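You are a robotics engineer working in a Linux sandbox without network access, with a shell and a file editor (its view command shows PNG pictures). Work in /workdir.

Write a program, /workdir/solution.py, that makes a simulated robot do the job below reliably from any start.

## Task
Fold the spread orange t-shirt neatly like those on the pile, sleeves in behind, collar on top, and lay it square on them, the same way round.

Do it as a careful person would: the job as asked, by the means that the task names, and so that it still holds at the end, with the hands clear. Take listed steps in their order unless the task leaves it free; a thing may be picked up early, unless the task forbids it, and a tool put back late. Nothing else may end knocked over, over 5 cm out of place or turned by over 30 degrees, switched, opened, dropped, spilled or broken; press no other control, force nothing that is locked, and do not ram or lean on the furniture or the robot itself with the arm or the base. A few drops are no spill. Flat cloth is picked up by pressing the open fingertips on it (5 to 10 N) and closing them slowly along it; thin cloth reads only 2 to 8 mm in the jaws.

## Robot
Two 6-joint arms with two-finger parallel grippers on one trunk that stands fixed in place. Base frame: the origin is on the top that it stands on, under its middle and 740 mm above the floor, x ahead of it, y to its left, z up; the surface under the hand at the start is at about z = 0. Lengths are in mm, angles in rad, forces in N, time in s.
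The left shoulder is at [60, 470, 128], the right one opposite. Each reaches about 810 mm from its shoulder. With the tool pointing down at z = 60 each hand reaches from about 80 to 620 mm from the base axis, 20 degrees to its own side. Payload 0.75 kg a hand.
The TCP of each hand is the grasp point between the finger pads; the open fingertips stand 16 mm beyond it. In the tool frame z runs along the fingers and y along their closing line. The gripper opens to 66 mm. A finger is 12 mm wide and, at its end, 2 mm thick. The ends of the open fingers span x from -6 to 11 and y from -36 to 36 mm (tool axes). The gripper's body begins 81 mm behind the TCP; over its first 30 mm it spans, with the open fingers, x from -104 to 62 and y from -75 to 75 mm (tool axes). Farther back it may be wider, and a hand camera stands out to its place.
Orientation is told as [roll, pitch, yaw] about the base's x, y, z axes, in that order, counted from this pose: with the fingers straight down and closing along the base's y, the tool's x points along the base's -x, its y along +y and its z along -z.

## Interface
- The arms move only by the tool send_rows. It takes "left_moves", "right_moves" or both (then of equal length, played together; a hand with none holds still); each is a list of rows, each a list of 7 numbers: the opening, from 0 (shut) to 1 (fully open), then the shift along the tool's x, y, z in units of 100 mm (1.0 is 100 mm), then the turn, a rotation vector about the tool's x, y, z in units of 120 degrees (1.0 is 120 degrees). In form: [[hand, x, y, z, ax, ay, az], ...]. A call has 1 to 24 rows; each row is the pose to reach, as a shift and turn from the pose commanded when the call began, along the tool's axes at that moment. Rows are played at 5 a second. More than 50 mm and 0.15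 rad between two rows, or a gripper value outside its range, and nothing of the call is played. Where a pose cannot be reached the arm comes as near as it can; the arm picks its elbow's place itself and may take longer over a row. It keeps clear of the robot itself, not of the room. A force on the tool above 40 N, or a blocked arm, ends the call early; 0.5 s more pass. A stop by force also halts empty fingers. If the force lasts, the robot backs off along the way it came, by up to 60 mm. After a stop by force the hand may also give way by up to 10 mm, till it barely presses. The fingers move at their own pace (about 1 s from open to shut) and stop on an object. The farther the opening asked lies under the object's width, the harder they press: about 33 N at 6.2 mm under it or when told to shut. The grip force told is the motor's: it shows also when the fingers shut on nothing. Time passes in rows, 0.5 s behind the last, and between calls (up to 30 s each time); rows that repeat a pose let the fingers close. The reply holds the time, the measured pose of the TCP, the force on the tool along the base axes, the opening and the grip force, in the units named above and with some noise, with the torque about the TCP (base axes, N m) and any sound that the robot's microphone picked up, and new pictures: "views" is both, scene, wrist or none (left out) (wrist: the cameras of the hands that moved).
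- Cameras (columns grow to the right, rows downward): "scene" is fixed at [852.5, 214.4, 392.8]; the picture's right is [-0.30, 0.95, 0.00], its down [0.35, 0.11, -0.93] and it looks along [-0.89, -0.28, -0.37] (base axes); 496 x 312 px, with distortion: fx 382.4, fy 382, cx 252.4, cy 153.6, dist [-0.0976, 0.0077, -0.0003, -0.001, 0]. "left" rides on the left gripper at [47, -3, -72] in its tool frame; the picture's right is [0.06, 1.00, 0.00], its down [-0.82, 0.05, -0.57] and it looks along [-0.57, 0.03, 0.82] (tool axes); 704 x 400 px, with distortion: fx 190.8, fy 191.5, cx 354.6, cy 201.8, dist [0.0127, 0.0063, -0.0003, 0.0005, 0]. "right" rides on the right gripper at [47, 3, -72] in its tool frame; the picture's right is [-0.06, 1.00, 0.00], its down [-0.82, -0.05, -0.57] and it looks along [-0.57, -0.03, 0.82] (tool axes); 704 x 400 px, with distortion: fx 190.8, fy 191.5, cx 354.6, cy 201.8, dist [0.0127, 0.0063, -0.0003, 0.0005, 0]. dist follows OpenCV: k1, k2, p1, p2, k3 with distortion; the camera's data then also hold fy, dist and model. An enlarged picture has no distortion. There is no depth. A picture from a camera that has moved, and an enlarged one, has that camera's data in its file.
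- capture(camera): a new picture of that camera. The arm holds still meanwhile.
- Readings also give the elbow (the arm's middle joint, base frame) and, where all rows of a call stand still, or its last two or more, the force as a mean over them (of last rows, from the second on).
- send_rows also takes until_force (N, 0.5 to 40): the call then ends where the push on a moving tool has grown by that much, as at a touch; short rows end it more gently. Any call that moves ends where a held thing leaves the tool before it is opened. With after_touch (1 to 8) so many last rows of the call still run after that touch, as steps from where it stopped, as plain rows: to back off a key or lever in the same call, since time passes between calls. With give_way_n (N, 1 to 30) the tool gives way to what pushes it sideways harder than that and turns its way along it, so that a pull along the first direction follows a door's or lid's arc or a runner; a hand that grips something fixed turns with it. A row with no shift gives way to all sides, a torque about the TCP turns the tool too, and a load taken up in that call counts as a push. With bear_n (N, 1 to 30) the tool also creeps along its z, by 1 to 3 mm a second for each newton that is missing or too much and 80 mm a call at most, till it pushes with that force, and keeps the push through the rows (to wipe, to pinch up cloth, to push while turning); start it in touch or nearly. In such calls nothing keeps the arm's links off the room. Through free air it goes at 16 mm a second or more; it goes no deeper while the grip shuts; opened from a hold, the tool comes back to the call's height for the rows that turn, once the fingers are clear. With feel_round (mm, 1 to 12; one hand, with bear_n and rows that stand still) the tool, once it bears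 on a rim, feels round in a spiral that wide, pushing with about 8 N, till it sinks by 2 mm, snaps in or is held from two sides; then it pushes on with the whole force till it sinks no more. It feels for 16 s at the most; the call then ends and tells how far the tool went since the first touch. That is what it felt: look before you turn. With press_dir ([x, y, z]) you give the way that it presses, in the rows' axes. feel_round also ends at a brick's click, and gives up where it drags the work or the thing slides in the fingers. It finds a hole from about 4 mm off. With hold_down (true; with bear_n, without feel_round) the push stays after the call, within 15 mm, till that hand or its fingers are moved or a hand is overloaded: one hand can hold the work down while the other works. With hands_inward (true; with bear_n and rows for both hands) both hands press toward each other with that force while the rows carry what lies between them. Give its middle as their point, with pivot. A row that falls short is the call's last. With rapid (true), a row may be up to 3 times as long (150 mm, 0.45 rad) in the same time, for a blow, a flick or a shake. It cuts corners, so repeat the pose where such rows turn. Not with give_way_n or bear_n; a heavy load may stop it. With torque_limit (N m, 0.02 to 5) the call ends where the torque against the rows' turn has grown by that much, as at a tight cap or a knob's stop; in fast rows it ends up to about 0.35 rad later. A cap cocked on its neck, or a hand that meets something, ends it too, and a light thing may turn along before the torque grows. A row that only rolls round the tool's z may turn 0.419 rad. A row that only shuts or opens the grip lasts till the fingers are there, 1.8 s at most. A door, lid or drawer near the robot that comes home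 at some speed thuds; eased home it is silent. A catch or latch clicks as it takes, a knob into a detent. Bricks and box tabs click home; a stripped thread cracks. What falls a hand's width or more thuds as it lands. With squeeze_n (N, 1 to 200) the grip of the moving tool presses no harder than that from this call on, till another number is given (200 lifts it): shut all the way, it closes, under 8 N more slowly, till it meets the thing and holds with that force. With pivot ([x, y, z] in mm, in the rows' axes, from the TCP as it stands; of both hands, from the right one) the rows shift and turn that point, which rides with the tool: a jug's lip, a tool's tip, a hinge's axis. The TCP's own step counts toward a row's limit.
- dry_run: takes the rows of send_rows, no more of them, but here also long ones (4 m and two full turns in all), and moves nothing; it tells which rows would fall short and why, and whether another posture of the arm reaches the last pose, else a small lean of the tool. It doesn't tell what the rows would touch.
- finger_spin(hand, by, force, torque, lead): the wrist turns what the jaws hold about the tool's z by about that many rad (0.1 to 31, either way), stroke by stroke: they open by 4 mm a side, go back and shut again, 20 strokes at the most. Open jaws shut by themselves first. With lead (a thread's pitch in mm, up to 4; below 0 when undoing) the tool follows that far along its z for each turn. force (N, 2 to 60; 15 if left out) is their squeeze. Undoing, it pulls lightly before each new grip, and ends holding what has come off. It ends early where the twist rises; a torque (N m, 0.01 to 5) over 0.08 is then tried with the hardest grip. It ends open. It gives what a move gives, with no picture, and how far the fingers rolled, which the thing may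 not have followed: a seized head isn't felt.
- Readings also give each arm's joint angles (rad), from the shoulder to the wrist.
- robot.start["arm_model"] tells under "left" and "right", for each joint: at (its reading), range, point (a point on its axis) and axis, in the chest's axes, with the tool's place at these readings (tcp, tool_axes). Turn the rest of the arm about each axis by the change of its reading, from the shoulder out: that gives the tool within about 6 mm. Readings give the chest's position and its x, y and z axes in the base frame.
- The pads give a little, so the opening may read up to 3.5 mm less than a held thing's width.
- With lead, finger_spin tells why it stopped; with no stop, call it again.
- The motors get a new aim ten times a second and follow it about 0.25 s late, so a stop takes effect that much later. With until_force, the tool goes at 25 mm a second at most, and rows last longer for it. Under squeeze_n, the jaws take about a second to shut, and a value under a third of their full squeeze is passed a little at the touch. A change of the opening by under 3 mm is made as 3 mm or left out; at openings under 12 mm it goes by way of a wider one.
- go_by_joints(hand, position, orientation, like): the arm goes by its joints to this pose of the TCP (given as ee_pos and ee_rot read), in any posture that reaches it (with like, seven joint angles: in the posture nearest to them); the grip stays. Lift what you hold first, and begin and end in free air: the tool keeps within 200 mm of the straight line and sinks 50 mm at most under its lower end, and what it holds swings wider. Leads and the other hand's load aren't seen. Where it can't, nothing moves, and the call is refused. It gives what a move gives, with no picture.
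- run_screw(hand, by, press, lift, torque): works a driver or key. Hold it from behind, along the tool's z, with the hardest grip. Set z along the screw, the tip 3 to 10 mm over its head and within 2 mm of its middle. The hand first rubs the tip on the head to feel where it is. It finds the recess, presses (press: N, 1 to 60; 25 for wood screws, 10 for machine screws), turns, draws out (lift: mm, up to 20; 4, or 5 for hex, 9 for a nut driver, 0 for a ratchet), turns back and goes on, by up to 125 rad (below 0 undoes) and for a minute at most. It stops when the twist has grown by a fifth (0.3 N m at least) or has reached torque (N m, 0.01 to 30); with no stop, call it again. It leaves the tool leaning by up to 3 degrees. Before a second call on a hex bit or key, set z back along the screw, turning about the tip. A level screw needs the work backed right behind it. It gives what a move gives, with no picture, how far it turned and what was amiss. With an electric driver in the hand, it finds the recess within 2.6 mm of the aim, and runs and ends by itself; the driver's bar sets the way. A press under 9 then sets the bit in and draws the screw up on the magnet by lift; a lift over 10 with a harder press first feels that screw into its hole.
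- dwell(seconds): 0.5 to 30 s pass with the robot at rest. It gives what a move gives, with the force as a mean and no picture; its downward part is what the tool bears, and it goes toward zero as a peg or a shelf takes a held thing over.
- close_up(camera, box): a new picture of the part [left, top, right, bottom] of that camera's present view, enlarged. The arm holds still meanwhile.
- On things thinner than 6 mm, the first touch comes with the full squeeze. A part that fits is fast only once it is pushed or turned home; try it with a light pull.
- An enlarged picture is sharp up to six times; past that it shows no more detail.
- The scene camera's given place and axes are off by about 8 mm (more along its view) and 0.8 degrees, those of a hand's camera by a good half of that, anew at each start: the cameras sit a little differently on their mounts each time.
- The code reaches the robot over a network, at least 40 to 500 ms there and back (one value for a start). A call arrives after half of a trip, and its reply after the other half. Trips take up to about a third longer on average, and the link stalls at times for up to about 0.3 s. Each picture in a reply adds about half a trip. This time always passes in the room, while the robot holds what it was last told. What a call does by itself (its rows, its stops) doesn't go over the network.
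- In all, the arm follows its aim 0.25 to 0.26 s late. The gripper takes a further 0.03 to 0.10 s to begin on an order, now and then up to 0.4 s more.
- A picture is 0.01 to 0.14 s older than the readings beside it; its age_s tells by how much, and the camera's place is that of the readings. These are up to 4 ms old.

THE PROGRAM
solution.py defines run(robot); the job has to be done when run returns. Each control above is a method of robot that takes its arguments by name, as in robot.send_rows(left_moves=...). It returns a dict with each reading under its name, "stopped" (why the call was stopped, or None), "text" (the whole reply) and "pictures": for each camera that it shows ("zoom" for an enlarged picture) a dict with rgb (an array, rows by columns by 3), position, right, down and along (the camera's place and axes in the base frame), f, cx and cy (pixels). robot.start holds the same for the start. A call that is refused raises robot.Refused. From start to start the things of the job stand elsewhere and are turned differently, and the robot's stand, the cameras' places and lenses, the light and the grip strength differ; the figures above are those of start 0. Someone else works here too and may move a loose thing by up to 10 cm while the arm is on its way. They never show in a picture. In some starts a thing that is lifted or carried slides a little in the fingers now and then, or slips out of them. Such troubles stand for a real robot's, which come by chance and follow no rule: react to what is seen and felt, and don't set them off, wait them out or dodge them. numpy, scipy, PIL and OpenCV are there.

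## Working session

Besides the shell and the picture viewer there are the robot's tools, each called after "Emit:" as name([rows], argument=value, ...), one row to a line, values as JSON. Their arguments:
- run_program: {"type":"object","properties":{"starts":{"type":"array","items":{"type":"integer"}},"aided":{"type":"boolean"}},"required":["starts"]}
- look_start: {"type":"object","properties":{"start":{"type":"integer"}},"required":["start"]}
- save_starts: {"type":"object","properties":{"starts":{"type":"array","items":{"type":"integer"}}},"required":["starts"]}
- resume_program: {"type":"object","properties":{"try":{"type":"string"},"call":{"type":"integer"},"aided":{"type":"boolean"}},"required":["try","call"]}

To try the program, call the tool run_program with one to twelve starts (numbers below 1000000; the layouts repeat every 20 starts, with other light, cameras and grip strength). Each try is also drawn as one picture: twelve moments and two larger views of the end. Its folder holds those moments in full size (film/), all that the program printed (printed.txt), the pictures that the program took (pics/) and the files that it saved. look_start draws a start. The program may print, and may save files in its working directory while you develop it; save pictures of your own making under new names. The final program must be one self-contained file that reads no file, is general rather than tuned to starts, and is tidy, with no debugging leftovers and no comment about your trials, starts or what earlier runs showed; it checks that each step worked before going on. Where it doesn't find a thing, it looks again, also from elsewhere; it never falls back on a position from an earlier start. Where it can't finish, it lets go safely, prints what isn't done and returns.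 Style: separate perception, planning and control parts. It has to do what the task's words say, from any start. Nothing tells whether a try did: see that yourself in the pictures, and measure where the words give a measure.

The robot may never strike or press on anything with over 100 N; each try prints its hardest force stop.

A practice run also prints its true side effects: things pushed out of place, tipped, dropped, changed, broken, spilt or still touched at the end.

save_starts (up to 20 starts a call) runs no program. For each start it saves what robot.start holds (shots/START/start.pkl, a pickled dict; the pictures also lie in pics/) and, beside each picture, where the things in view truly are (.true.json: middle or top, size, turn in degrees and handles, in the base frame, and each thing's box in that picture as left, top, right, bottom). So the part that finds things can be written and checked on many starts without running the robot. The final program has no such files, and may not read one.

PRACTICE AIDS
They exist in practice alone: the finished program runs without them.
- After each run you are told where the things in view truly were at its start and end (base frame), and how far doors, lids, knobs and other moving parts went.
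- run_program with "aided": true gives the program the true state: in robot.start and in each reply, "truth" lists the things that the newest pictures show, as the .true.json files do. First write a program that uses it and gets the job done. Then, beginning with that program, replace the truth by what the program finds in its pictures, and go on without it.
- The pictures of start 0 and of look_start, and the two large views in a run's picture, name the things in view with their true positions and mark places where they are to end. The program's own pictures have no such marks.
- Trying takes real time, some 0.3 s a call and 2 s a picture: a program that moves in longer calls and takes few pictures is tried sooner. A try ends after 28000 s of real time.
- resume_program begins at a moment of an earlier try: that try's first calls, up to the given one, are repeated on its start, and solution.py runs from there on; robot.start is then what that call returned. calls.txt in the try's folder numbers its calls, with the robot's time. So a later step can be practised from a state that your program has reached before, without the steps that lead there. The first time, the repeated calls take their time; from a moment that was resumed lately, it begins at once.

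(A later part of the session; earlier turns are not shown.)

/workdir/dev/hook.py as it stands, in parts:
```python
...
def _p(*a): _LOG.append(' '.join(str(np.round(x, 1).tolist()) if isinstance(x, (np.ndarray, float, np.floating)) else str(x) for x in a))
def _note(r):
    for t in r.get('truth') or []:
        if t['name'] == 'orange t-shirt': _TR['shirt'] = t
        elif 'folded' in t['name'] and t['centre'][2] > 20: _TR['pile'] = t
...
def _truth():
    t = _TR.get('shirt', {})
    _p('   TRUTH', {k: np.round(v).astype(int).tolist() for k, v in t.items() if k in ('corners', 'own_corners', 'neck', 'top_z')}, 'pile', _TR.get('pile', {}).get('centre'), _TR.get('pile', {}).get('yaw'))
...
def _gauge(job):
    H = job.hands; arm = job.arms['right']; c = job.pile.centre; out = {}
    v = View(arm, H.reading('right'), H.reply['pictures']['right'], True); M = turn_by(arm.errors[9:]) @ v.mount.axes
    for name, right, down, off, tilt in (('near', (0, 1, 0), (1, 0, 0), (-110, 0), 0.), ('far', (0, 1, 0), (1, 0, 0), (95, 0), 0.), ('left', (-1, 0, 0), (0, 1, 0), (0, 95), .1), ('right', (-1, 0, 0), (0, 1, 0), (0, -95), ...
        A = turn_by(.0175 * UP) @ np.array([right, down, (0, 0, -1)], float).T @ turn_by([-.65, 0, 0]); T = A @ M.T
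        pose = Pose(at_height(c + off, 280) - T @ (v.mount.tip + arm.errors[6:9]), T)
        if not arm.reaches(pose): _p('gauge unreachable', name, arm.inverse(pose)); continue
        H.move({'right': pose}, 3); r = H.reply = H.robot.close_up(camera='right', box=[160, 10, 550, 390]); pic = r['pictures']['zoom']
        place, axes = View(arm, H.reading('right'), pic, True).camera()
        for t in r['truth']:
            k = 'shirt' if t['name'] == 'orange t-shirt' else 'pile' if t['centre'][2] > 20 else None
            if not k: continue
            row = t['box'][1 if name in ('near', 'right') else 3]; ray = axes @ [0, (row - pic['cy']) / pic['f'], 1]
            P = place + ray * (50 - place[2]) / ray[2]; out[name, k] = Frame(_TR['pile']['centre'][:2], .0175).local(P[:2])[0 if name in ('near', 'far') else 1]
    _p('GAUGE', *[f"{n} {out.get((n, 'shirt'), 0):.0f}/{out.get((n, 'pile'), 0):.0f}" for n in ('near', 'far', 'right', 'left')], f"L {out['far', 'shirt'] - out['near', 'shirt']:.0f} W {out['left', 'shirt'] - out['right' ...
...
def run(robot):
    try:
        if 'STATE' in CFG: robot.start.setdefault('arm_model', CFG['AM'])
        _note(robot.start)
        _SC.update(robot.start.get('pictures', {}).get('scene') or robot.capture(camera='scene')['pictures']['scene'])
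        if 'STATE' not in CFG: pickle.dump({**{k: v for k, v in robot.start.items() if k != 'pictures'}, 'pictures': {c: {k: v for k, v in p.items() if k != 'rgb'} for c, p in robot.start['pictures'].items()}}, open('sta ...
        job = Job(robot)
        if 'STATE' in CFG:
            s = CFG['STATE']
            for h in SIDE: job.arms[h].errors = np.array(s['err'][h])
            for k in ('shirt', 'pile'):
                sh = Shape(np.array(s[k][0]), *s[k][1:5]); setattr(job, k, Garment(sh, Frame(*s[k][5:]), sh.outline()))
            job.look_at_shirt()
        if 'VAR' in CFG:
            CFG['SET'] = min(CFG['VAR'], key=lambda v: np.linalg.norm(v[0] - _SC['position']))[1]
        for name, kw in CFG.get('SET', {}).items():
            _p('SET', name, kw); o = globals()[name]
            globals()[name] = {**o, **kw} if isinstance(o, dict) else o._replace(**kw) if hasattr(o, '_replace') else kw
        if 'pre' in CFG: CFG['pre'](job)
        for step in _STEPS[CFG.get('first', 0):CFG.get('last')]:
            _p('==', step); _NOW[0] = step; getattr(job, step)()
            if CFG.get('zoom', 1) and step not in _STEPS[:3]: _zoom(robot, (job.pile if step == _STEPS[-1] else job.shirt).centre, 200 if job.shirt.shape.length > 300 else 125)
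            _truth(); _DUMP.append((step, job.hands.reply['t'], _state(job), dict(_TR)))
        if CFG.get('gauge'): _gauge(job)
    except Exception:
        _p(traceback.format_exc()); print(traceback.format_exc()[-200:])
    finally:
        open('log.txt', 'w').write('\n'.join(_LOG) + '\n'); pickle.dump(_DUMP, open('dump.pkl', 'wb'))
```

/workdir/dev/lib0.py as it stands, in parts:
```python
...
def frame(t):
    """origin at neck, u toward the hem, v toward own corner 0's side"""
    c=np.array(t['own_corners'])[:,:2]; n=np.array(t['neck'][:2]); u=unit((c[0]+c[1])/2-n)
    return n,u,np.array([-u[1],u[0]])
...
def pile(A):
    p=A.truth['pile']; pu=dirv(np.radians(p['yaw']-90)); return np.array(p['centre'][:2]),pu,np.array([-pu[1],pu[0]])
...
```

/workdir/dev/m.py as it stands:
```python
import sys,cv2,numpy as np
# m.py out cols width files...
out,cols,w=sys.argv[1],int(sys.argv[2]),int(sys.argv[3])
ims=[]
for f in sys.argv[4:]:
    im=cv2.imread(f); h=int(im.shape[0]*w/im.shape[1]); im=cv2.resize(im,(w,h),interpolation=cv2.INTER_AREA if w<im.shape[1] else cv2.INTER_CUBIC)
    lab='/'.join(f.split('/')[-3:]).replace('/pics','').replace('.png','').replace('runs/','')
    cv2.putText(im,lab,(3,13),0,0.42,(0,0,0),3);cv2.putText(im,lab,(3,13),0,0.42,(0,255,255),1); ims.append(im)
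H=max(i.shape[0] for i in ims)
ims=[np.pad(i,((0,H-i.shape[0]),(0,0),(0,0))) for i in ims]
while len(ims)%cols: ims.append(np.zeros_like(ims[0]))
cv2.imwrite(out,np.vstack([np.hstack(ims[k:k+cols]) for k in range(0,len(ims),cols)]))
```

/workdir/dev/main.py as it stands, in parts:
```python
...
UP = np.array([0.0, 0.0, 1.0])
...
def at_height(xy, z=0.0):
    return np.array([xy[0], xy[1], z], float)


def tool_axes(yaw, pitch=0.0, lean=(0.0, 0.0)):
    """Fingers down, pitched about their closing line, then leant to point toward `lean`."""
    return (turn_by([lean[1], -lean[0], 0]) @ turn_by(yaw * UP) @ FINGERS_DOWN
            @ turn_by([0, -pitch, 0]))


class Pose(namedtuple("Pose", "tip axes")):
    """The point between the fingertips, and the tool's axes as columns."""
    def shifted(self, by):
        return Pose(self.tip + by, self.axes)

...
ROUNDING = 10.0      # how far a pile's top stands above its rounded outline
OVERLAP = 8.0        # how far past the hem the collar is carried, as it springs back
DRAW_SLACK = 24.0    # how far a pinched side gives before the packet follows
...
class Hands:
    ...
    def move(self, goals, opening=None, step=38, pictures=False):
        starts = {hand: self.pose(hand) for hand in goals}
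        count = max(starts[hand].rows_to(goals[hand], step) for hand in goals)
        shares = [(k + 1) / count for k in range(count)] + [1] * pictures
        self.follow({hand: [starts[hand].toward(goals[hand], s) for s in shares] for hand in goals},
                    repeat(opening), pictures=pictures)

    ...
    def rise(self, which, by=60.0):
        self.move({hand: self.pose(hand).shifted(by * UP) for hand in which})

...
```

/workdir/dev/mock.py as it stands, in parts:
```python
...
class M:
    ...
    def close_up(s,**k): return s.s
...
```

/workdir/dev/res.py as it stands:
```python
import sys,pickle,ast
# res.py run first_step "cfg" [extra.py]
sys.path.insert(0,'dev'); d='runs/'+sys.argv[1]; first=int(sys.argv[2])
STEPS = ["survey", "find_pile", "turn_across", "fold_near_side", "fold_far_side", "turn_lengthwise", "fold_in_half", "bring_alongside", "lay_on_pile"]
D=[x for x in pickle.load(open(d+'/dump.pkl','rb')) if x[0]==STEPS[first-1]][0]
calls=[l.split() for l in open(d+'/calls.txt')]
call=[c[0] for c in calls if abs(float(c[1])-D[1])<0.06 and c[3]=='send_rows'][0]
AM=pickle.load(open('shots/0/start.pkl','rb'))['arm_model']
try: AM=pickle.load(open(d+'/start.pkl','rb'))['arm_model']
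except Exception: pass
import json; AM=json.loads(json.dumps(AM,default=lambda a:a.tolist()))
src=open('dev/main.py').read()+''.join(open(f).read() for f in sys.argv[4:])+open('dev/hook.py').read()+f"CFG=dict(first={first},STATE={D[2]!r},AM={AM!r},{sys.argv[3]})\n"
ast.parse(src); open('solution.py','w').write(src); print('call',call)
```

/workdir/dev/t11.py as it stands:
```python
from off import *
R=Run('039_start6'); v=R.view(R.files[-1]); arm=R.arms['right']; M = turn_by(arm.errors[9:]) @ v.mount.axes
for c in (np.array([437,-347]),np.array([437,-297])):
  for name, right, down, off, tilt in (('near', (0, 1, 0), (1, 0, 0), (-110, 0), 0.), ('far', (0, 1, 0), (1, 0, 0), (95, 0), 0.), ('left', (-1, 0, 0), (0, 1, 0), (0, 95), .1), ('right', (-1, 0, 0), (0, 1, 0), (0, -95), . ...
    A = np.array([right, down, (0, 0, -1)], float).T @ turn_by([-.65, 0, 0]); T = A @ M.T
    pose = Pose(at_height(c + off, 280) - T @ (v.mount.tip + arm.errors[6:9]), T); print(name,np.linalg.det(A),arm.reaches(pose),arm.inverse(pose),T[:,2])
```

View /tmp/a.png

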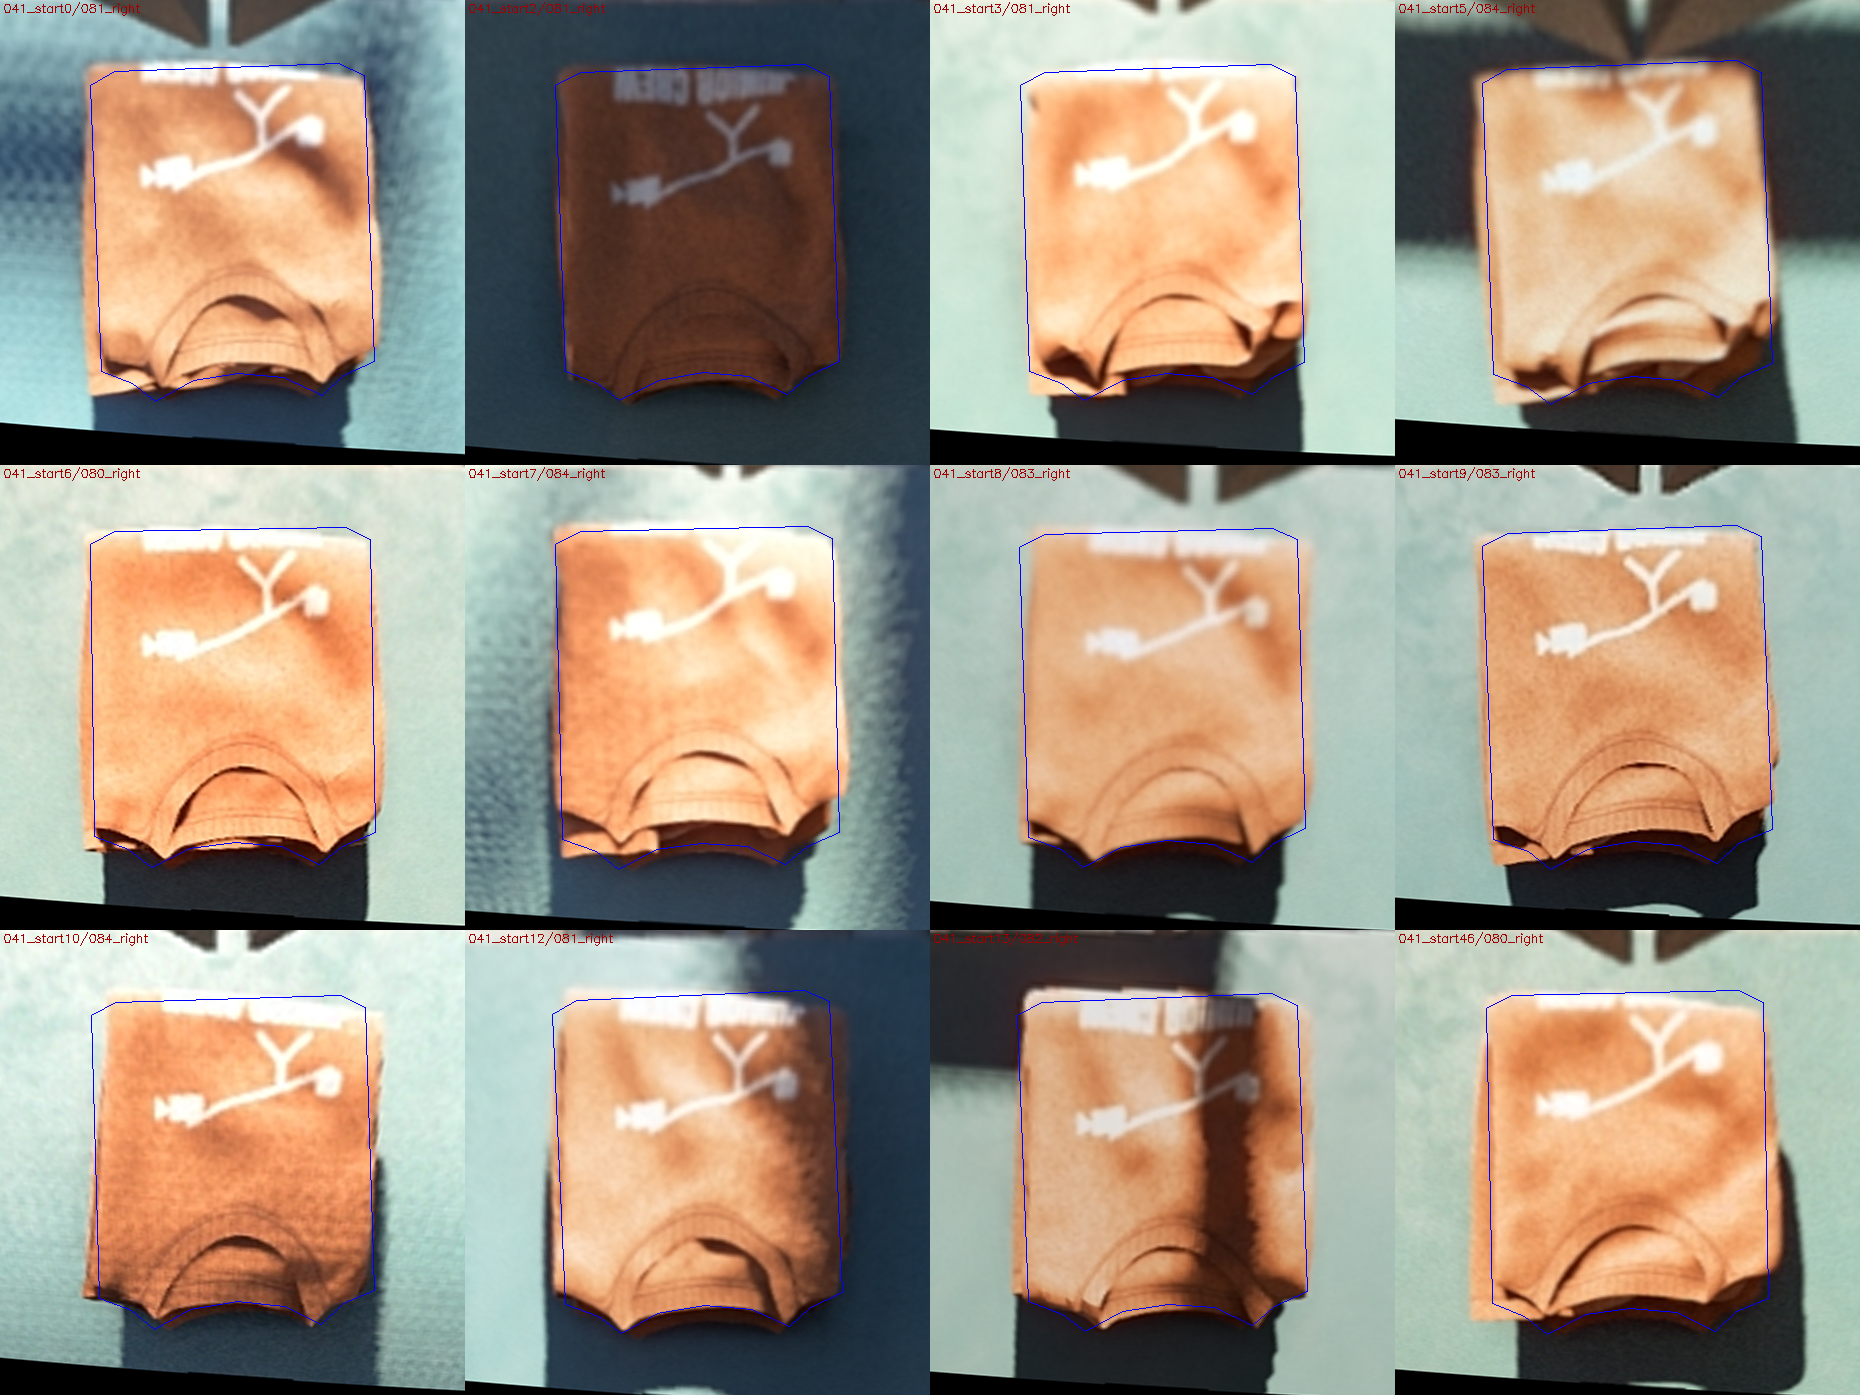

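```bash
cd /workdir/dev && sed -i 's/(95, 0), 0\.)/(65, 0), 0.)/' t11.py hook.py && sed -i 's/r = H.reply = H.robot.close_up/r = H.robot.close_up/; s/^            job.look_at_shirt()/            job.look_at_shirt()/' hook.py && python3 t11.py | cut -c1-15 | tr '\n' ' '; cd ..; for s in 8 12 10; do python3 dev/res.py 041_start$s 9 "gauge=1"; cp solution.py /tmp/sol$s.py; done
```

```text
near 1.0 True [ far 1.0 True [  left 1.0 True [ right 1.0 True  near 1.0 True [ far 1.0 True [  left 1.0 True [ right 1.0 True  call 60
call 59
call 59
```

Emit:
resume_program(try="041_start10", call=59, aided=true)

```text
start 10: the program ran to its end; ended at 210 s after 5 calls; force stops 0; side effects: none; picture: runs/042_start10/film.png
truly, at the start (base frame, mm): orange t-shirt middle [332.0, 112.0, 2.0], its own corners (two of the hem, then the upper outer ends) [[581.0, 251.0, 2.0], [543.0, -80.0, 2.0], [189.0, -126.0, 3.0], [246.0, 375.0, 3.0]], the middle of its top edge [130.0, 135.0, 2.0], 100% lying open; folded orange t-shirt middle [437.0, -297.0, 31.0], turned 91.0 degrees; folded orange t-shirt middle [439.0, -300.0, 10.0], turned 89.0 degrees
truly, at the end (base frame, mm): orange t-shirt middle [446.0, -301.0, 56.0], its own corners (two of the hem, then the upper outer ends) [[342.0, -326.0, 52.0], [341.0, -255.0, 52.0], [428.0, -332.0, 58.0], [476.0, -328.0, 46.0]], the middle of its top edge [342.0, -300.0, 53.0], 26% lying open; folded orange t-shirt middle [437.0, -297.0, 31.0], turned 91.0 degrees; folded orange t-shirt middle [439.0, -300.0, 10.0], turned 89.0 degrees
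 ~~~~~~^^^^^
  File "solution.py", line 1047, in _gauge
    row = t['box'][1 if name in ('near', 'right') else 3]; ray = axes @ [0, (row - pic['cy']) / pic['f'], 1]
          ~^^^^^^^
KeyError: 'box'
```

```bash
cd /workdir && d=$(ls -d runs/* | tail -1); tail -3 $d/log.txt | cut -c1-200; ls $d/pics | grep zoom
```

```text
          ~^^^^^^^
KeyError: 'box'

093_zoom.json
093_zoom.png
```

```bash
cd /workdir && sed -i 's/^OVERLAP = 8.0 /OVERLAP = 0.0 /' dev/main.py && cat > dev/x3.py <<'E'

def _side(job):
    H=job.hands; c=job.pile.centre
    H.move({'right':Pose(at_height(c+[0,235],150),tool_axes(-1.57))},3)
    H.move({'right':Pose(at_height(c+[0,265],50),tool_axes(-1.57))},3)
    _note(H.robot.close_up(camera='right',box=[215,0,495,150])); _truth()
    H.move({'right':Pose(at_height(c+[0,235],150),tool_axes(-1.57))},3)
def _pat(job):
    H=job.hands; P=job.pile
    _side(job)
    for u,v,yaw in ((25,-45,-.8),(70,-40,0),(70,40,0),(-55,-45,0)):
        xy=P.centre+u*P.frame.u+v*P.frame.v; p=Pose(at_height(xy,50),tool_axes(yaw))
        H.move({'right':p.shifted(65*UP)},45); H.move({'right':p},step=18); H.rise(['right'],65)
        _note(H.robot.capture(camera='right')); _p('PAT',u,v,_TR['shirt']['top_z'],_TR['shirt']['centre'])
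    _side(job)
E
python3 dev/res.py 041_start9 9 "pre=_pat" dev/x3.py
```

```text
call 60
```

Emit:
resume_program(try="041_start9", call=60, aided=true)

```text
start 9: the program ran to its end; ended at 236 s after 28 calls; force stops 0; side effects: none; picture: runs/043_start9/film.png
truly, at the start (base frame, mm): orange t-shirt middle [331.0, 111.0, 2.0], its own corners (two of the hem, then the upper outer ends) [[539.0, 306.0, 2.0], [582.0, -24.0, 2.0], [250.0, -154.0, 3.0], [185.0, 347.0, 3.0]], the middle of its top edge [130.0, 85.0, 2.0], 100% lying open; folded orange t-shirt middle [437.0, -297.0, 31.0], turned 91.0 degrees; folded orange t-shirt middle [439.0, -300.0, 10.0], turned 89.0 degrees
truly, at the end (base frame, mm): orange t-shirt middle [449.0, -296.0, 54.0], its own corners (two of the hem, then the upper outer ends) [[342.0, -345.0, 47.0], [335.0, -264.0, 52.0], [439.0, -314.0, 52.0], [451.0, -283.0, 46.0]], the middle of its top edge [349.0, -303.0, 56.0], 27% lying open; folded orange t-shirt middle [437.0, -299.0, 31.0], turned 91.0 degrees; folded orange t-shirt middle [439.0, -300.0, 10.0], turned 89.0 degrees
```

```bash
cd /workdir && d=$(ls -d runs/* | tail -1); grep -E "PAT|r 4 -|Error" $d/log.txt | cut -c1-120; python3 dev/m.py /tmp/a.png 2 750 $d/pics/*zoom.png
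```

```text
  207.3 r 4 - [440.0, -61.6, 148.6] err [0.9, 0.1, -8.5] F [0.4, 1.2, -0.1] gap 2.4 
  211.5 r 4 - [468.9, -338.2, 50.0] err [2.1, 1.4, 3.2] F [1.5, 0.5, 1.3] gap 44.8 
PAT 25 -45 85.0 [449.0, -296.0, 55.0]
  217.1 r 4 - [513.7, -331.5, 50.0] err [1.4, 1.2, 1.1] F [-0.3, -0.3, 3.9] gap 44.8 
PAT 70 -40 85.0 [449.0, -296.0, 54.0]
  221.8 r 4 - [510.8, -251.6, 50.0] err [-1.4, 1.1, 2.1] F [1.1, 0.4, 2.7] gap 44.8 
PAT 70 40 85.0 [449.0, -296.0, 54.0]
  225.1 r 4 - [389.0, -341.0, 115.0] err [-2.7, -3.1, 4.3] F [3.1, 1.3, -0.3] gap 44.8 
  226.7 r 4 - [389.0, -341.0, 50.0] err [-0.3, -3.0, 1.8] F [0.0, 0.2, 5.6] gap 44.8 
PAT -55 -45 77.0 [449.0, -296.0, 54.0]
  235.4 r 4 - [440.0, -61.6, 148.6] err [-0.6, 2.8, -6.7] F [2.3, 3.6, 0.2] gap 3.6 
```

View /tmp/a.png

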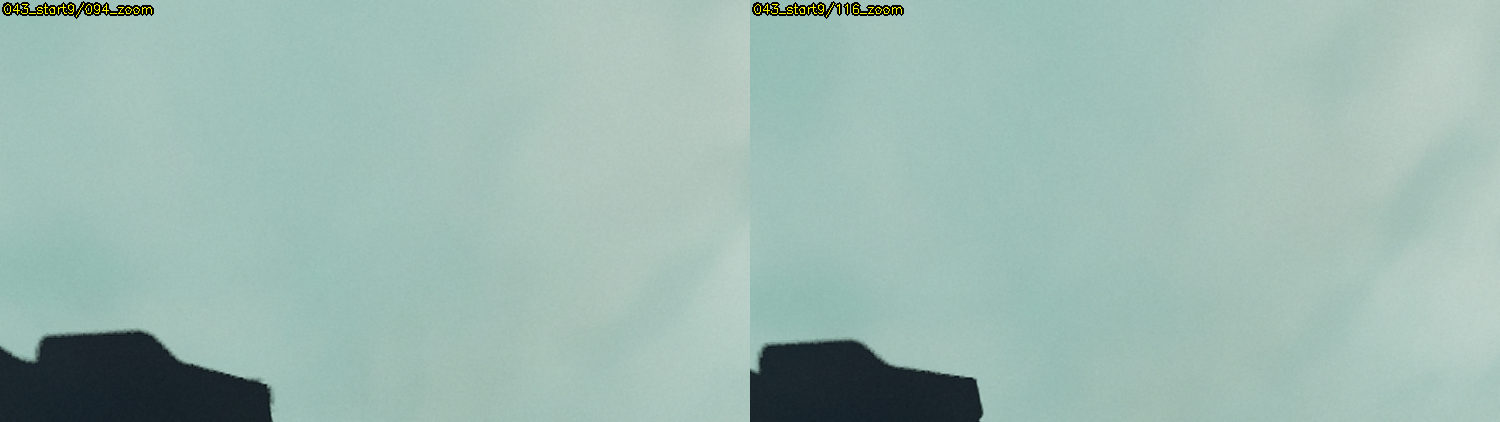

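```bash
cd /workdir; wc dev/main.py; sed -n 1,420p dev/main.py
```

```text
  983  5733 48255 dev/main.py
"""Fold the spread t-shirt like those on the pile and lay it square on them.

The shirt lies back up. It is slid round so that both hands reach each side, the sides
and sleeves are folded in, and the collar half is folded over the hem half. The packet,
now face up, is slid beside the pile and drawn onto it by its side.

Lengths are in mm, angles in rad and places in the base frame.
"""
from collections import namedtuple
from contextlib import suppress
from itertools import repeat

import cv2
import numpy as np
from scipy.ndimage import map_coordinates
from scipy.optimize import least_squares
from scipy.spatial.transform import Rotation

SIDE = {"left": 1, "right": -1}
UP = np.array([0.0, 0.0, 1.0])
FINGERS_DOWN = np.diag([-1.0, 1.0, -1.0])
TCP_TO_TIP = 16.0
FULL_OPENING = 66.0


class Trouble(Exception):
    """A step did not work out."""


class OutOfReach(Trouble):
    """No posture of the arms can carry out a plan."""


class CutShort(Trouble):
    """A move ended before its last row."""


def attempts(failure, count=4):
    """Count the tries at a step, and give up when they are spent."""
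    yield from range(count)
    raise Trouble(failure)


# ======================================================================== geometry

def turn_by(vector):
    return cv2.Rodrigues(np.asarray(vector, float))[0]


def turn_between(a, b):
    """Rotation vector, in the axes a, that turns them into the axes b."""
    return Rotation.from_matrix(a.T @ b).as_rotvec()


def wrap(angle):
    return (angle + np.pi) % (2 * np.pi) - np.pi


def heading(direction):
    return np.arctan2(direction[1], direction[0])


def at_height(xy, z=0.0):
    return np.array([xy[0], xy[1], z], float)


def tool_axes(yaw, pitch=0.0, lean=(0.0, 0.0)):
    """Fingers down, pitched about their closing line, then leant to point toward `lean`."""
    return (turn_by([lean[1], -lean[0], 0]) @ turn_by(yaw * UP) @ FINGERS_DOWN
            @ turn_by([0, -pitch, 0]))


class Pose(namedtuple("Pose", "tip axes")):
    """The point between the fingertips, and the tool's axes as columns."""

    def shifted(self, by):
        return Pose(self.tip + by, self.axes)

    def toward(self, other, share):
        return Pose(self.tip + share * (other.tip - self.tip),
                    self.axes @ turn_by(share * turn_between(self.axes, other.axes)))

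    def rows_to(self, other, step):
        shift = other.tip - self.tip - TCP_TO_TIP * (other.axes - self.axes)[:, 2]
        turn = turn_between(self.axes, other.axes)
        return 1 + int(max(np.linalg.norm(shift) / step, np.linalg.norm(turn) * 330 / step))


class Frame:
    """A shirt's place on the table: u runs from the neck to the hem, v across."""

    def __init__(self, origin, angle):
        self.origin, self.angle = np.asarray(origin, float), angle
        self.u = np.array([np.cos(angle), np.sin(angle)])
        self.v = np.array([-self.u[1], self.u[0]])

    @classmethod
    def placing(cls, local, point, angle):
        """The frame at this angle that has its point `local` at `point`."""
        return cls(point - cls((0, 0), angle).world(local), angle)

    def world(self, local):
        return self.origin + np.asarray(local, float) @ np.array([self.u, self.v])

    def local(self, world):
        return (np.asarray(world, float) - self.origin) @ np.array([self.u, self.v]).T


class Arm:
    """One arm's kinematics, with the errors of its joint readings and camera mount."""

    USUAL_ERRORS = np.r_[np.radians([0, 0.5, -0.35, 0, -0.7, 0]), np.zeros(6)]
    ERROR_SPREAD = np.r_[np.radians([0.8, 0.4, 0.5, 2, 1.6, 2]), [5] * 3, np.radians([0.5] * 3)]

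    def __init__(self, model, chest):
        self.shoulder, elbow, wrist = np.array(model["point"])[[1, 3, 5]] + chest
        self.upper = np.linalg.norm(elbow - self.shoulder)
        self.fore = np.linalg.norm(wrist - elbow)
        self.hand = np.linalg.norm(np.array(model["tcp"]) + chest - wrist) + TCP_TO_TIP
        self.errors = self.USUAL_ERRORS

    def forward(self, joints):
        waist, shoulder, elbow, roll, bend, spin = joints
        upper = turn_by(waist * UP) @ turn_by([0, shoulder, 0])
        fore = upper @ turn_by([0, elbow, 0])
        axes = fore @ turn_by(roll * UP) @ turn_by([0, bend, 0]) @ turn_by(spin * UP)
        return Pose(self.shoulder + (self.upper * upper + self.fore * fore + self.hand * axes) @ UP, axes)

    def inverse(self, pose):
        wrist = pose.tip - self.hand * pose.axes[:, 2] - self.shoulder
        a, b = self.upper, self.fore
        elbow = np.arccos(np.clip((wrist @ wrist - a * a - b * b) / (2 * a * b), -1, 1))
        shoulder = (np.arctan2(np.hypot(*wrist[:2]), wrist[2])
                    - np.arctan2(b * np.sin(elbow), a + b * np.cos(elbow)))
        rest = (turn_by(heading(wrist) * UP) @ turn_by([0, shoulder + elbow, 0])).T @ pose.axes
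        return np.array([heading(wrist), shoulder, elbow, heading(rest[:, 2]),
                         np.arccos(np.clip(rest[2, 2], -1, 1)), np.arctan2(rest[2, 1], -rest[2, 0])])

    def reaches(self, pose):
        """Whether the pose keeps off the joints' ends, a stretched arm or wrist and the trunk."""
        motor = pose.tip + np.array([(-104, -30, -127), (-104, 30, -127)]) @ pose.axes.T
        _, shoulder, elbow, roll, bend, spin = self.inverse(pose) - self.errors[:6]
        return (shoulder < 1.36 and 0.4 < elbow < 2.8 and 0.25 < bend < 2.12
                and max(abs(roll), abs(spin)) < 2.95 and np.hypot(*motor.T[:2]).min() > 50)


# ====================================================================== perception

# Proportions of half a t-shirt: neck, collar, shoulder, sleeve, armpit and hem.
HALF_SHIRT = np.array([(0, 0), (-4, 29), (-16, 54), (-4, 68), (31, 154), (96, 264),
                       (190, 204), (173, 167), (436, 166), (436, 0)], float)
# Half of what the fingers hide from a hand camera, in tangents of the viewing angle.
SHUT_FINGERS = np.array([(0.18, -0.3), (0.65, -0.04), (1.1, 0.04), (1.3, 1.2)])
OPEN_FINGERS = np.array([(0.5, -0.33), (2, -0.2), (2, 1.2)])
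MAP_CORNER, MAP_SIZE = np.array([-60.0, -600.0]), np.array([800.0, 1200.0])


class Shape(namedtuple("Shape", "half folded width length height")):
    """A shirt with the sides in `folded` (-1, 1) turned in to `width`, cut to `length`."""

    @property
    def top(self):
        return self.half[:, 0].min()

    @property
    def middle(self):
        return np.array([self.top + self.length / 2, 0])

    @property
    def is_packet(self):
        return self.length < 0.7 * np.ptp(self.half[:, 0])

    def side_in(self, side, width):
        return self._replace(folded=self.folded + (side,), width=width, height=self.height + 3)

    def halved(self):
        """Folded in half, the hem fills out the slope of the shoulders."""
        half = self.half.copy()
        half[:6, 0] = np.minimum(half[:6, 0], self.top + 11)
        return self._replace(half=half, length=self.length / 2 - 7, height=2.7 * self.height)

    def outline(self):
        end, edge = self.top + self.length, self.width / 2
        shoulder = np.interp(edge, self.half[3:6, 1], self.half[3:6, 0])
        spread = np.vstack([self.half[:-2], (end, self.half[-2, 1])])
        folded = np.vstack([self.half[:4], (shoulder, edge), (end - 8, edge), (end, edge - 16)])
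        first, second = (folded if side in self.folded else spread for side in (1, -1))
        return np.vstack([first, second[:0:-1] * [1, -1]])


class Garment(namedtuple("Garment", "shape frame contour")):
    """A shirt or a pile as seen: the fitted shape, its place and the real contour in it."""

    @property
    def centre(self):
        return self.frame.world(self.shape.middle)

    @property
    def border(self):
        return self.frame.world(self.contour)

    def lies_at(self, centre, angle, within, within_angle):
        return np.linalg.norm(self.centre - centre) < within and abs(wrap(angle - self.frame.angle)) < within_angle

    def side_at(self, u, side):
        """How far the cloth reaches to one side at this distance from the neck."""
        away = np.abs(self.contour[:, 0] - u)
        return np.max(side * self.contour[away < away.min() + 8, 1])

    def misfit(self):
        """How far the contour strays from the fitted shape."""
        return np.percentile(np.abs(outline_distance(self.contour, self.shape.outline())), 98)


class View:
    """A hand camera's picture, sorted into orange cloth (1), table (-1) and unknown (0)."""

    def __init__(self, arm, reading, picture, shut):
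        self.arm, self.joints = arm, arm.inverse(reading)
        self.mount = Pose(reading.axes.T @ (picture["position"] - reading.tip),
                          reading.axes.T @ np.array([picture[k] for k in ("right", "down", "along")]).T)
        self.focus = np.array([picture["f"], picture.get("fy", picture["f"])])
        self.centre = np.array([picture["cx"], picture["cy"]])
        self.lens = np.array(picture.get("dist", np.zeros(5)), float)

        rgb = cv2.GaussianBlur(np.asarray(picture["rgb"], np.float32), (0, 0), 0.8)
        red, green, blue = rgb.transpose(2, 0, 1)
        orange = red - 0.75 * green - 0.25 * blue
        warmth = orange / (rgb.max(axis=2) + 12)
        # The cloth tints deep shadows, and all colours pale as they get brighter.
        cloth = warmth > np.interp(green, [25, 45, 100, 200, 230, 255], [0.4, 0.26, 0.22, 0.1, 0.06, 0.01])
        table = warmth < np.interp(green, [170, 255], [-0.03, -0.003])
        half = SHUT_FINGERS if shut else OPEN_FINGERS
        fingers = np.vstack([half, half[::-1] * [-1, 1]]) * self.focus + self.centre
        clear = cv2.fillPoly(np.ones_like(orange), [fingers.astype(np.int32)], 0)
        self.kind = clear * cloth - clear * table
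        edge, outward = self._edge_pixels(orange, red, clear)
        self.edge_rays = self._rays(np.vstack([edge, edge + outward]))

    def _edge_pixels(self, orange, red, clear):
        """Pixels where the cloth ends, and the way out of it at each."""
        slope = np.dstack([cv2.Sobel(orange, cv2.CV_32F, *axis) for axis in ((1, 0), (0, 1))])
        rows, columns = np.argwhere(cv2.Canny(*cv2.split(np.int16(slope)), 30, 45, L2gradient=True))[::3].T
        pixels, outward = np.c_[columns, rows], -slope[rows, columns]
        outward /= np.linalg.norm(outward, axis=1, keepdims=True)
        steps = np.arange(-4, 4.1, 0.5)
        across = (pixels[:, None] + outward[:, None] * steps[:, None]).T[::-1]
        orange, red, clear, kind = (map_coordinates(layer, across, order=1) for layer in (orange, red, clear, self.kind))
        inside, outside = orange[:3].mean(axis=0), orange[-3:].mean(axis=0)
        share = np.clip((orange - outside) / np.maximum(inside - outside, 1), 0, 1)
        edge = pixels + outward * (share.sum(axis=0) - len(steps) / 2)[:, None] / 2
        # A white print outshines the cloth beside it, which the table does not.
        on_table = (kind[-2] < -0.5) & (red[-2] < red[1] + 2)
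        on_shadow = (inside > 50) & (outside < 0.33 * inside) & (red[-2] < 0.6 * red[1]) & (clear[-2] > 0.5)
        keep = (kind[1] > 0.5) & (inside > 12) & (on_table | on_shadow)
        return edge[keep], outward[keep]

    def _stretch(self, tangents):
        square = np.minimum((tangents ** 2).sum(axis=-1, keepdims=True), 8)
        return 1 + self.lens[0] * square + self.lens[1] * square ** 2

    def _rays(self, pixels):
        seen = tangents = (pixels - self.centre) / self.focus
        for _ in range(12):
            tangents = seen / self._stretch(tangents)
        return np.c_[tangents, np.ones(len(pixels))]

    def camera(self):
        tool = self.arm.forward(self.joints + self.arm.errors[:6])
        return (tool.tip + tool.axes @ (self.mount.tip + self.arm.errors[6:9]),
                tool.axes @ turn_by(self.arm.errors[9:]) @ self.mount.axes)

    def edges_at(self, z):
        """The cloth's edge points if they lie at height z, and their outward directions."""
        place, axes = self.camera()
        rays = self.edge_rays @ axes.T
        edge, beyond = np.vsplit(place[:2] + rays[:, :2] * (z - place[2]) / np.minimum(rays[:, 2:], -0.05), 2)
        return edge, (beyond - edge) / (np.linalg.norm(beyond - edge, axis=1, keepdims=True) + 1e-9)

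    def map_at(self, z, cell):
        """What the picture shows of the level z, as a map indexed [y, x]."""
        place, axes = self.camera()
        x, y = np.meshgrid(*(np.arange(a, a + b, cell) for a, b in zip(MAP_CORNER, MAP_SIZE)))
        seen = (np.dstack([x, y, np.full_like(x, z)]) - place) @ axes
        tangents = seen[..., :2] / np.maximum(seen[..., 2:], 1)
        pixels = (tangents * self._stretch(tangents) * self.focus + self.centre).astype(np.float32)
        steep = np.hypot(x - place[0], y - place[1]) < 2 * (place[2] - z)
        return cv2.remap(self.kind, pixels, None, cv2.INTER_NEAREST) * steep


def outline_distance(points, outline, outward=None):
    """Distance of points outside (+) or inside (-) an outline, from sides facing their way."""
    sides = np.roll(outline, -1, axis=0) - outline
    lengths = np.linalg.norm(sides, axis=1) + 1e-9
    along = sides / lengths[:, None]
    normals = along[:, ::-1] * [-1, 1]
    across = points @ normals.T - (outline * normals).sum(axis=1)
    ahead = points @ along.T - (outline * along).sum(axis=1)
    distance = np.hypot(across, ahead - np.clip(ahead, 0, lengths))
    if outward is not None:
        distance = distance + 200 * np.maximum(0.6 - outward @ normals.T, 0)
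    nearest = np.arange(len(points)), distance.argmin(axis=1)
    return np.copysign(distance[nearest], across[nearest])


def edge_misses(views, shape, frame):
    """How far each edge ray passes from the garment, taken as a slab of the shape's height."""
    misses = []
    for z in {2.5, shape.height}:
        points, outward = (np.vstack(part) for part in zip(*(view.edges_at(z) for view in views)))
        misses.append(outline_distance(points, frame.world(shape.outline()), outward))
    return np.min(misses, axis=0)


def robust_fit(misses, count, scales):
    """Unknowns, each in units of its expected spread, that bring most misses to zero."""
    unknowns = np.zeros(count)
    for scale in scales:
        def cost(x):
            miss = misses(x)
            return np.r_[miss / np.sqrt(1 + (miss / scale) ** 2) / 2, x]
        unknowns = least_squares(cost, unknowns, max_nfev=12, ftol=1e-4).x
    return unknowns


def search(views, shape, near=None, other=None, cell=5.0):
    """The frame in which the shape best covers cloth with table round it, and a score up to 1.

    The search may be kept near a frame. Cloth where the other garment lies counts less.
    """
    seen = np.sign(sum(view.map_at(shape.height / 2, cell) for view in views)).astype(np.float32)
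    if other:
        seen[fill(other.border, cell) > 0] *= 0.35
    outline = shape.outline() - shape.middle
    radius = int(np.linalg.norm(outline, axis=1).max() / cell) + 8
    rows, columns = np.indices(seen.shape)
    places = MAP_CORNER + cell * np.dstack([columns, rows])
    allowed = np.linalg.norm(places - near.world(shape.middle), axis=2) < 140 if near else 1
    angles = near.angle + np.arange(-0.6, 0.61, 0.1) if near else np.arange(-np.pi, np.pi, 0.1)
    best = (None, -np.inf)
    for angle in angles:
        inside = np.zeros((2 * radius + 1,) * 2, np.float32)
        cv2.fillPoly(inside, [np.rint(Frame((0, 0), angle).world(outline) / cell + radius).astype(np.int32)], 1)
        border = cv2.dilate(inside, cv2.getStructuringElement(cv2.MORPH_ELLIPSE, (13, 13))) - inside
        pattern = (inside / inside.sum() - border / border.sum()) / 2
        score = cv2.filter2D(seen, -1, pattern, borderType=cv2.BORDER_CONSTANT) * allowed
        if score.max() > best[1]:
            best = (Frame.placing(shape.middle, places.reshape(-1, 2)[score.argmax()], angle), score.max())
    return best


def calibrate(views, arms, frame):
    """Fit the arms' errors and the spread shirt's outline to many views of it.

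    Returns the shape, its frame and the share of each view's nearby edges that agree.
    """
    def apply(x):
        for arm, errors in zip(arms, x[:24].reshape(2, 12)):
            arm.errors = Arm.USUAL_ERRORS + errors * Arm.ERROR_SPREAD
        half = HALF_SHIRT * (1 + 0.04 * x[27:29])
        half[1:-1] += 2 * x[29:].reshape(-1, 2)
        return spread_shape(half), Frame(frame.origin + 40 * x[24:26], frame.angle + 0.15 * x[26])

    found = robust_fit(lambda x: edge_misses(views, *apply(x)), 25 + HALF_SHIRT.size, (35, 15, 6, 2))
    shape, frame = apply(found)
    misses = [np.abs(edge_misses([view], shape, frame)) for view in views]
    return shape, frame, np.array([(np.sum(m < 3) + 1) / (np.sum(m < 40) + 5) for m in misses])


def spread_shape(half):
    return Shape(half, (), 2 * half[-2, 1], np.ptp(half[:, 0]), 2.5)


def measure(views, shape, frame, give):
    """Fit a garment's place, letting its width, length and height give by about so much."""
    centre = frame.world(shape.middle)

    def apply(x):
        width, length, height = np.array(shape[2:]) + x[3:] * give
        sized = shape._replace(width=width, length=length, height=height)
        return sized, Frame.placing(sized.middle, centre + 30 * x[:2], frame.angle + 0.15 * x[2])

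    fitted = apply(robust_fit(lambda x: edge_misses(views, *apply(x)), 6, (25, 10)))
    return Garment(*fitted, contour_of(views, *fitted))


def measure_either_way(views, shape, frame, give):
    """Like measure, but the outline also decides at which end the collar lies."""
    centre = frame.world(shape.middle)
    fits = [measure(views, shape, Frame.placing(shape.middle, centre, frame.angle + turn), give)
            for turn in (0, np.pi)]
    return min(fits, key=lambda fit: np.minimum(edge_misses(views, fit.shape, fit.frame) ** 2, 100).sum())


def contour_of(views, shape, frame, cell=2.0):
    """The border, in the frame, of the patch of cloth that lies there."""
    maps = np.array([view.map_at(shape.height / 2, cell) for view in views])
    cloth = ((maps.max(axis=0) > 0) & (maps.min(axis=0) >= 0)).astype(np.uint8)
    expected = fill(frame.world(shape.outline()), cell)
    cloth |= expected & (maps.min(axis=0) >= 0)
    cloth = cv2.morphologyEx(cloth, cv2.MORPH_OPEN, np.ones((3, 3), np.uint8))
    patches = cv2.connectedComponents(cloth, connectivity=4)[1]
    overlap = np.bincount(patches[(expected & cloth) > 0], minlength=1)
    if not overlap.any():
        raise Trouble("no cloth is seen where it should lie")
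    border = cv2.findContours((patches == overlap.argmax()).astype(np.uint8),
                              cv2.RETR_EXTERNAL, cv2.CHAIN_APPROX_NONE)[0][0]
    return frame.local(MAP_CORNER + cell * border[:, 0])


def fill(polygon, cell):
    """A map that is 1 inside the polygon."""
    inside = np.zeros(np.ceil(MAP_SIZE[::-1] / cell).astype(int), np.uint8)
    return cv2.fillPoly(inside, [np.rint((polygon - MAP_CORNER) / cell).astype(np.int32)], 1)


def still_there(views, garments, cell=4.0):
    """Whether close views show cloth just inside the garments' borders and table just outside."""
    def band(region):
        depth = cell * cv2.distanceTransform(region, cv2.DIST_L2, 3)
```

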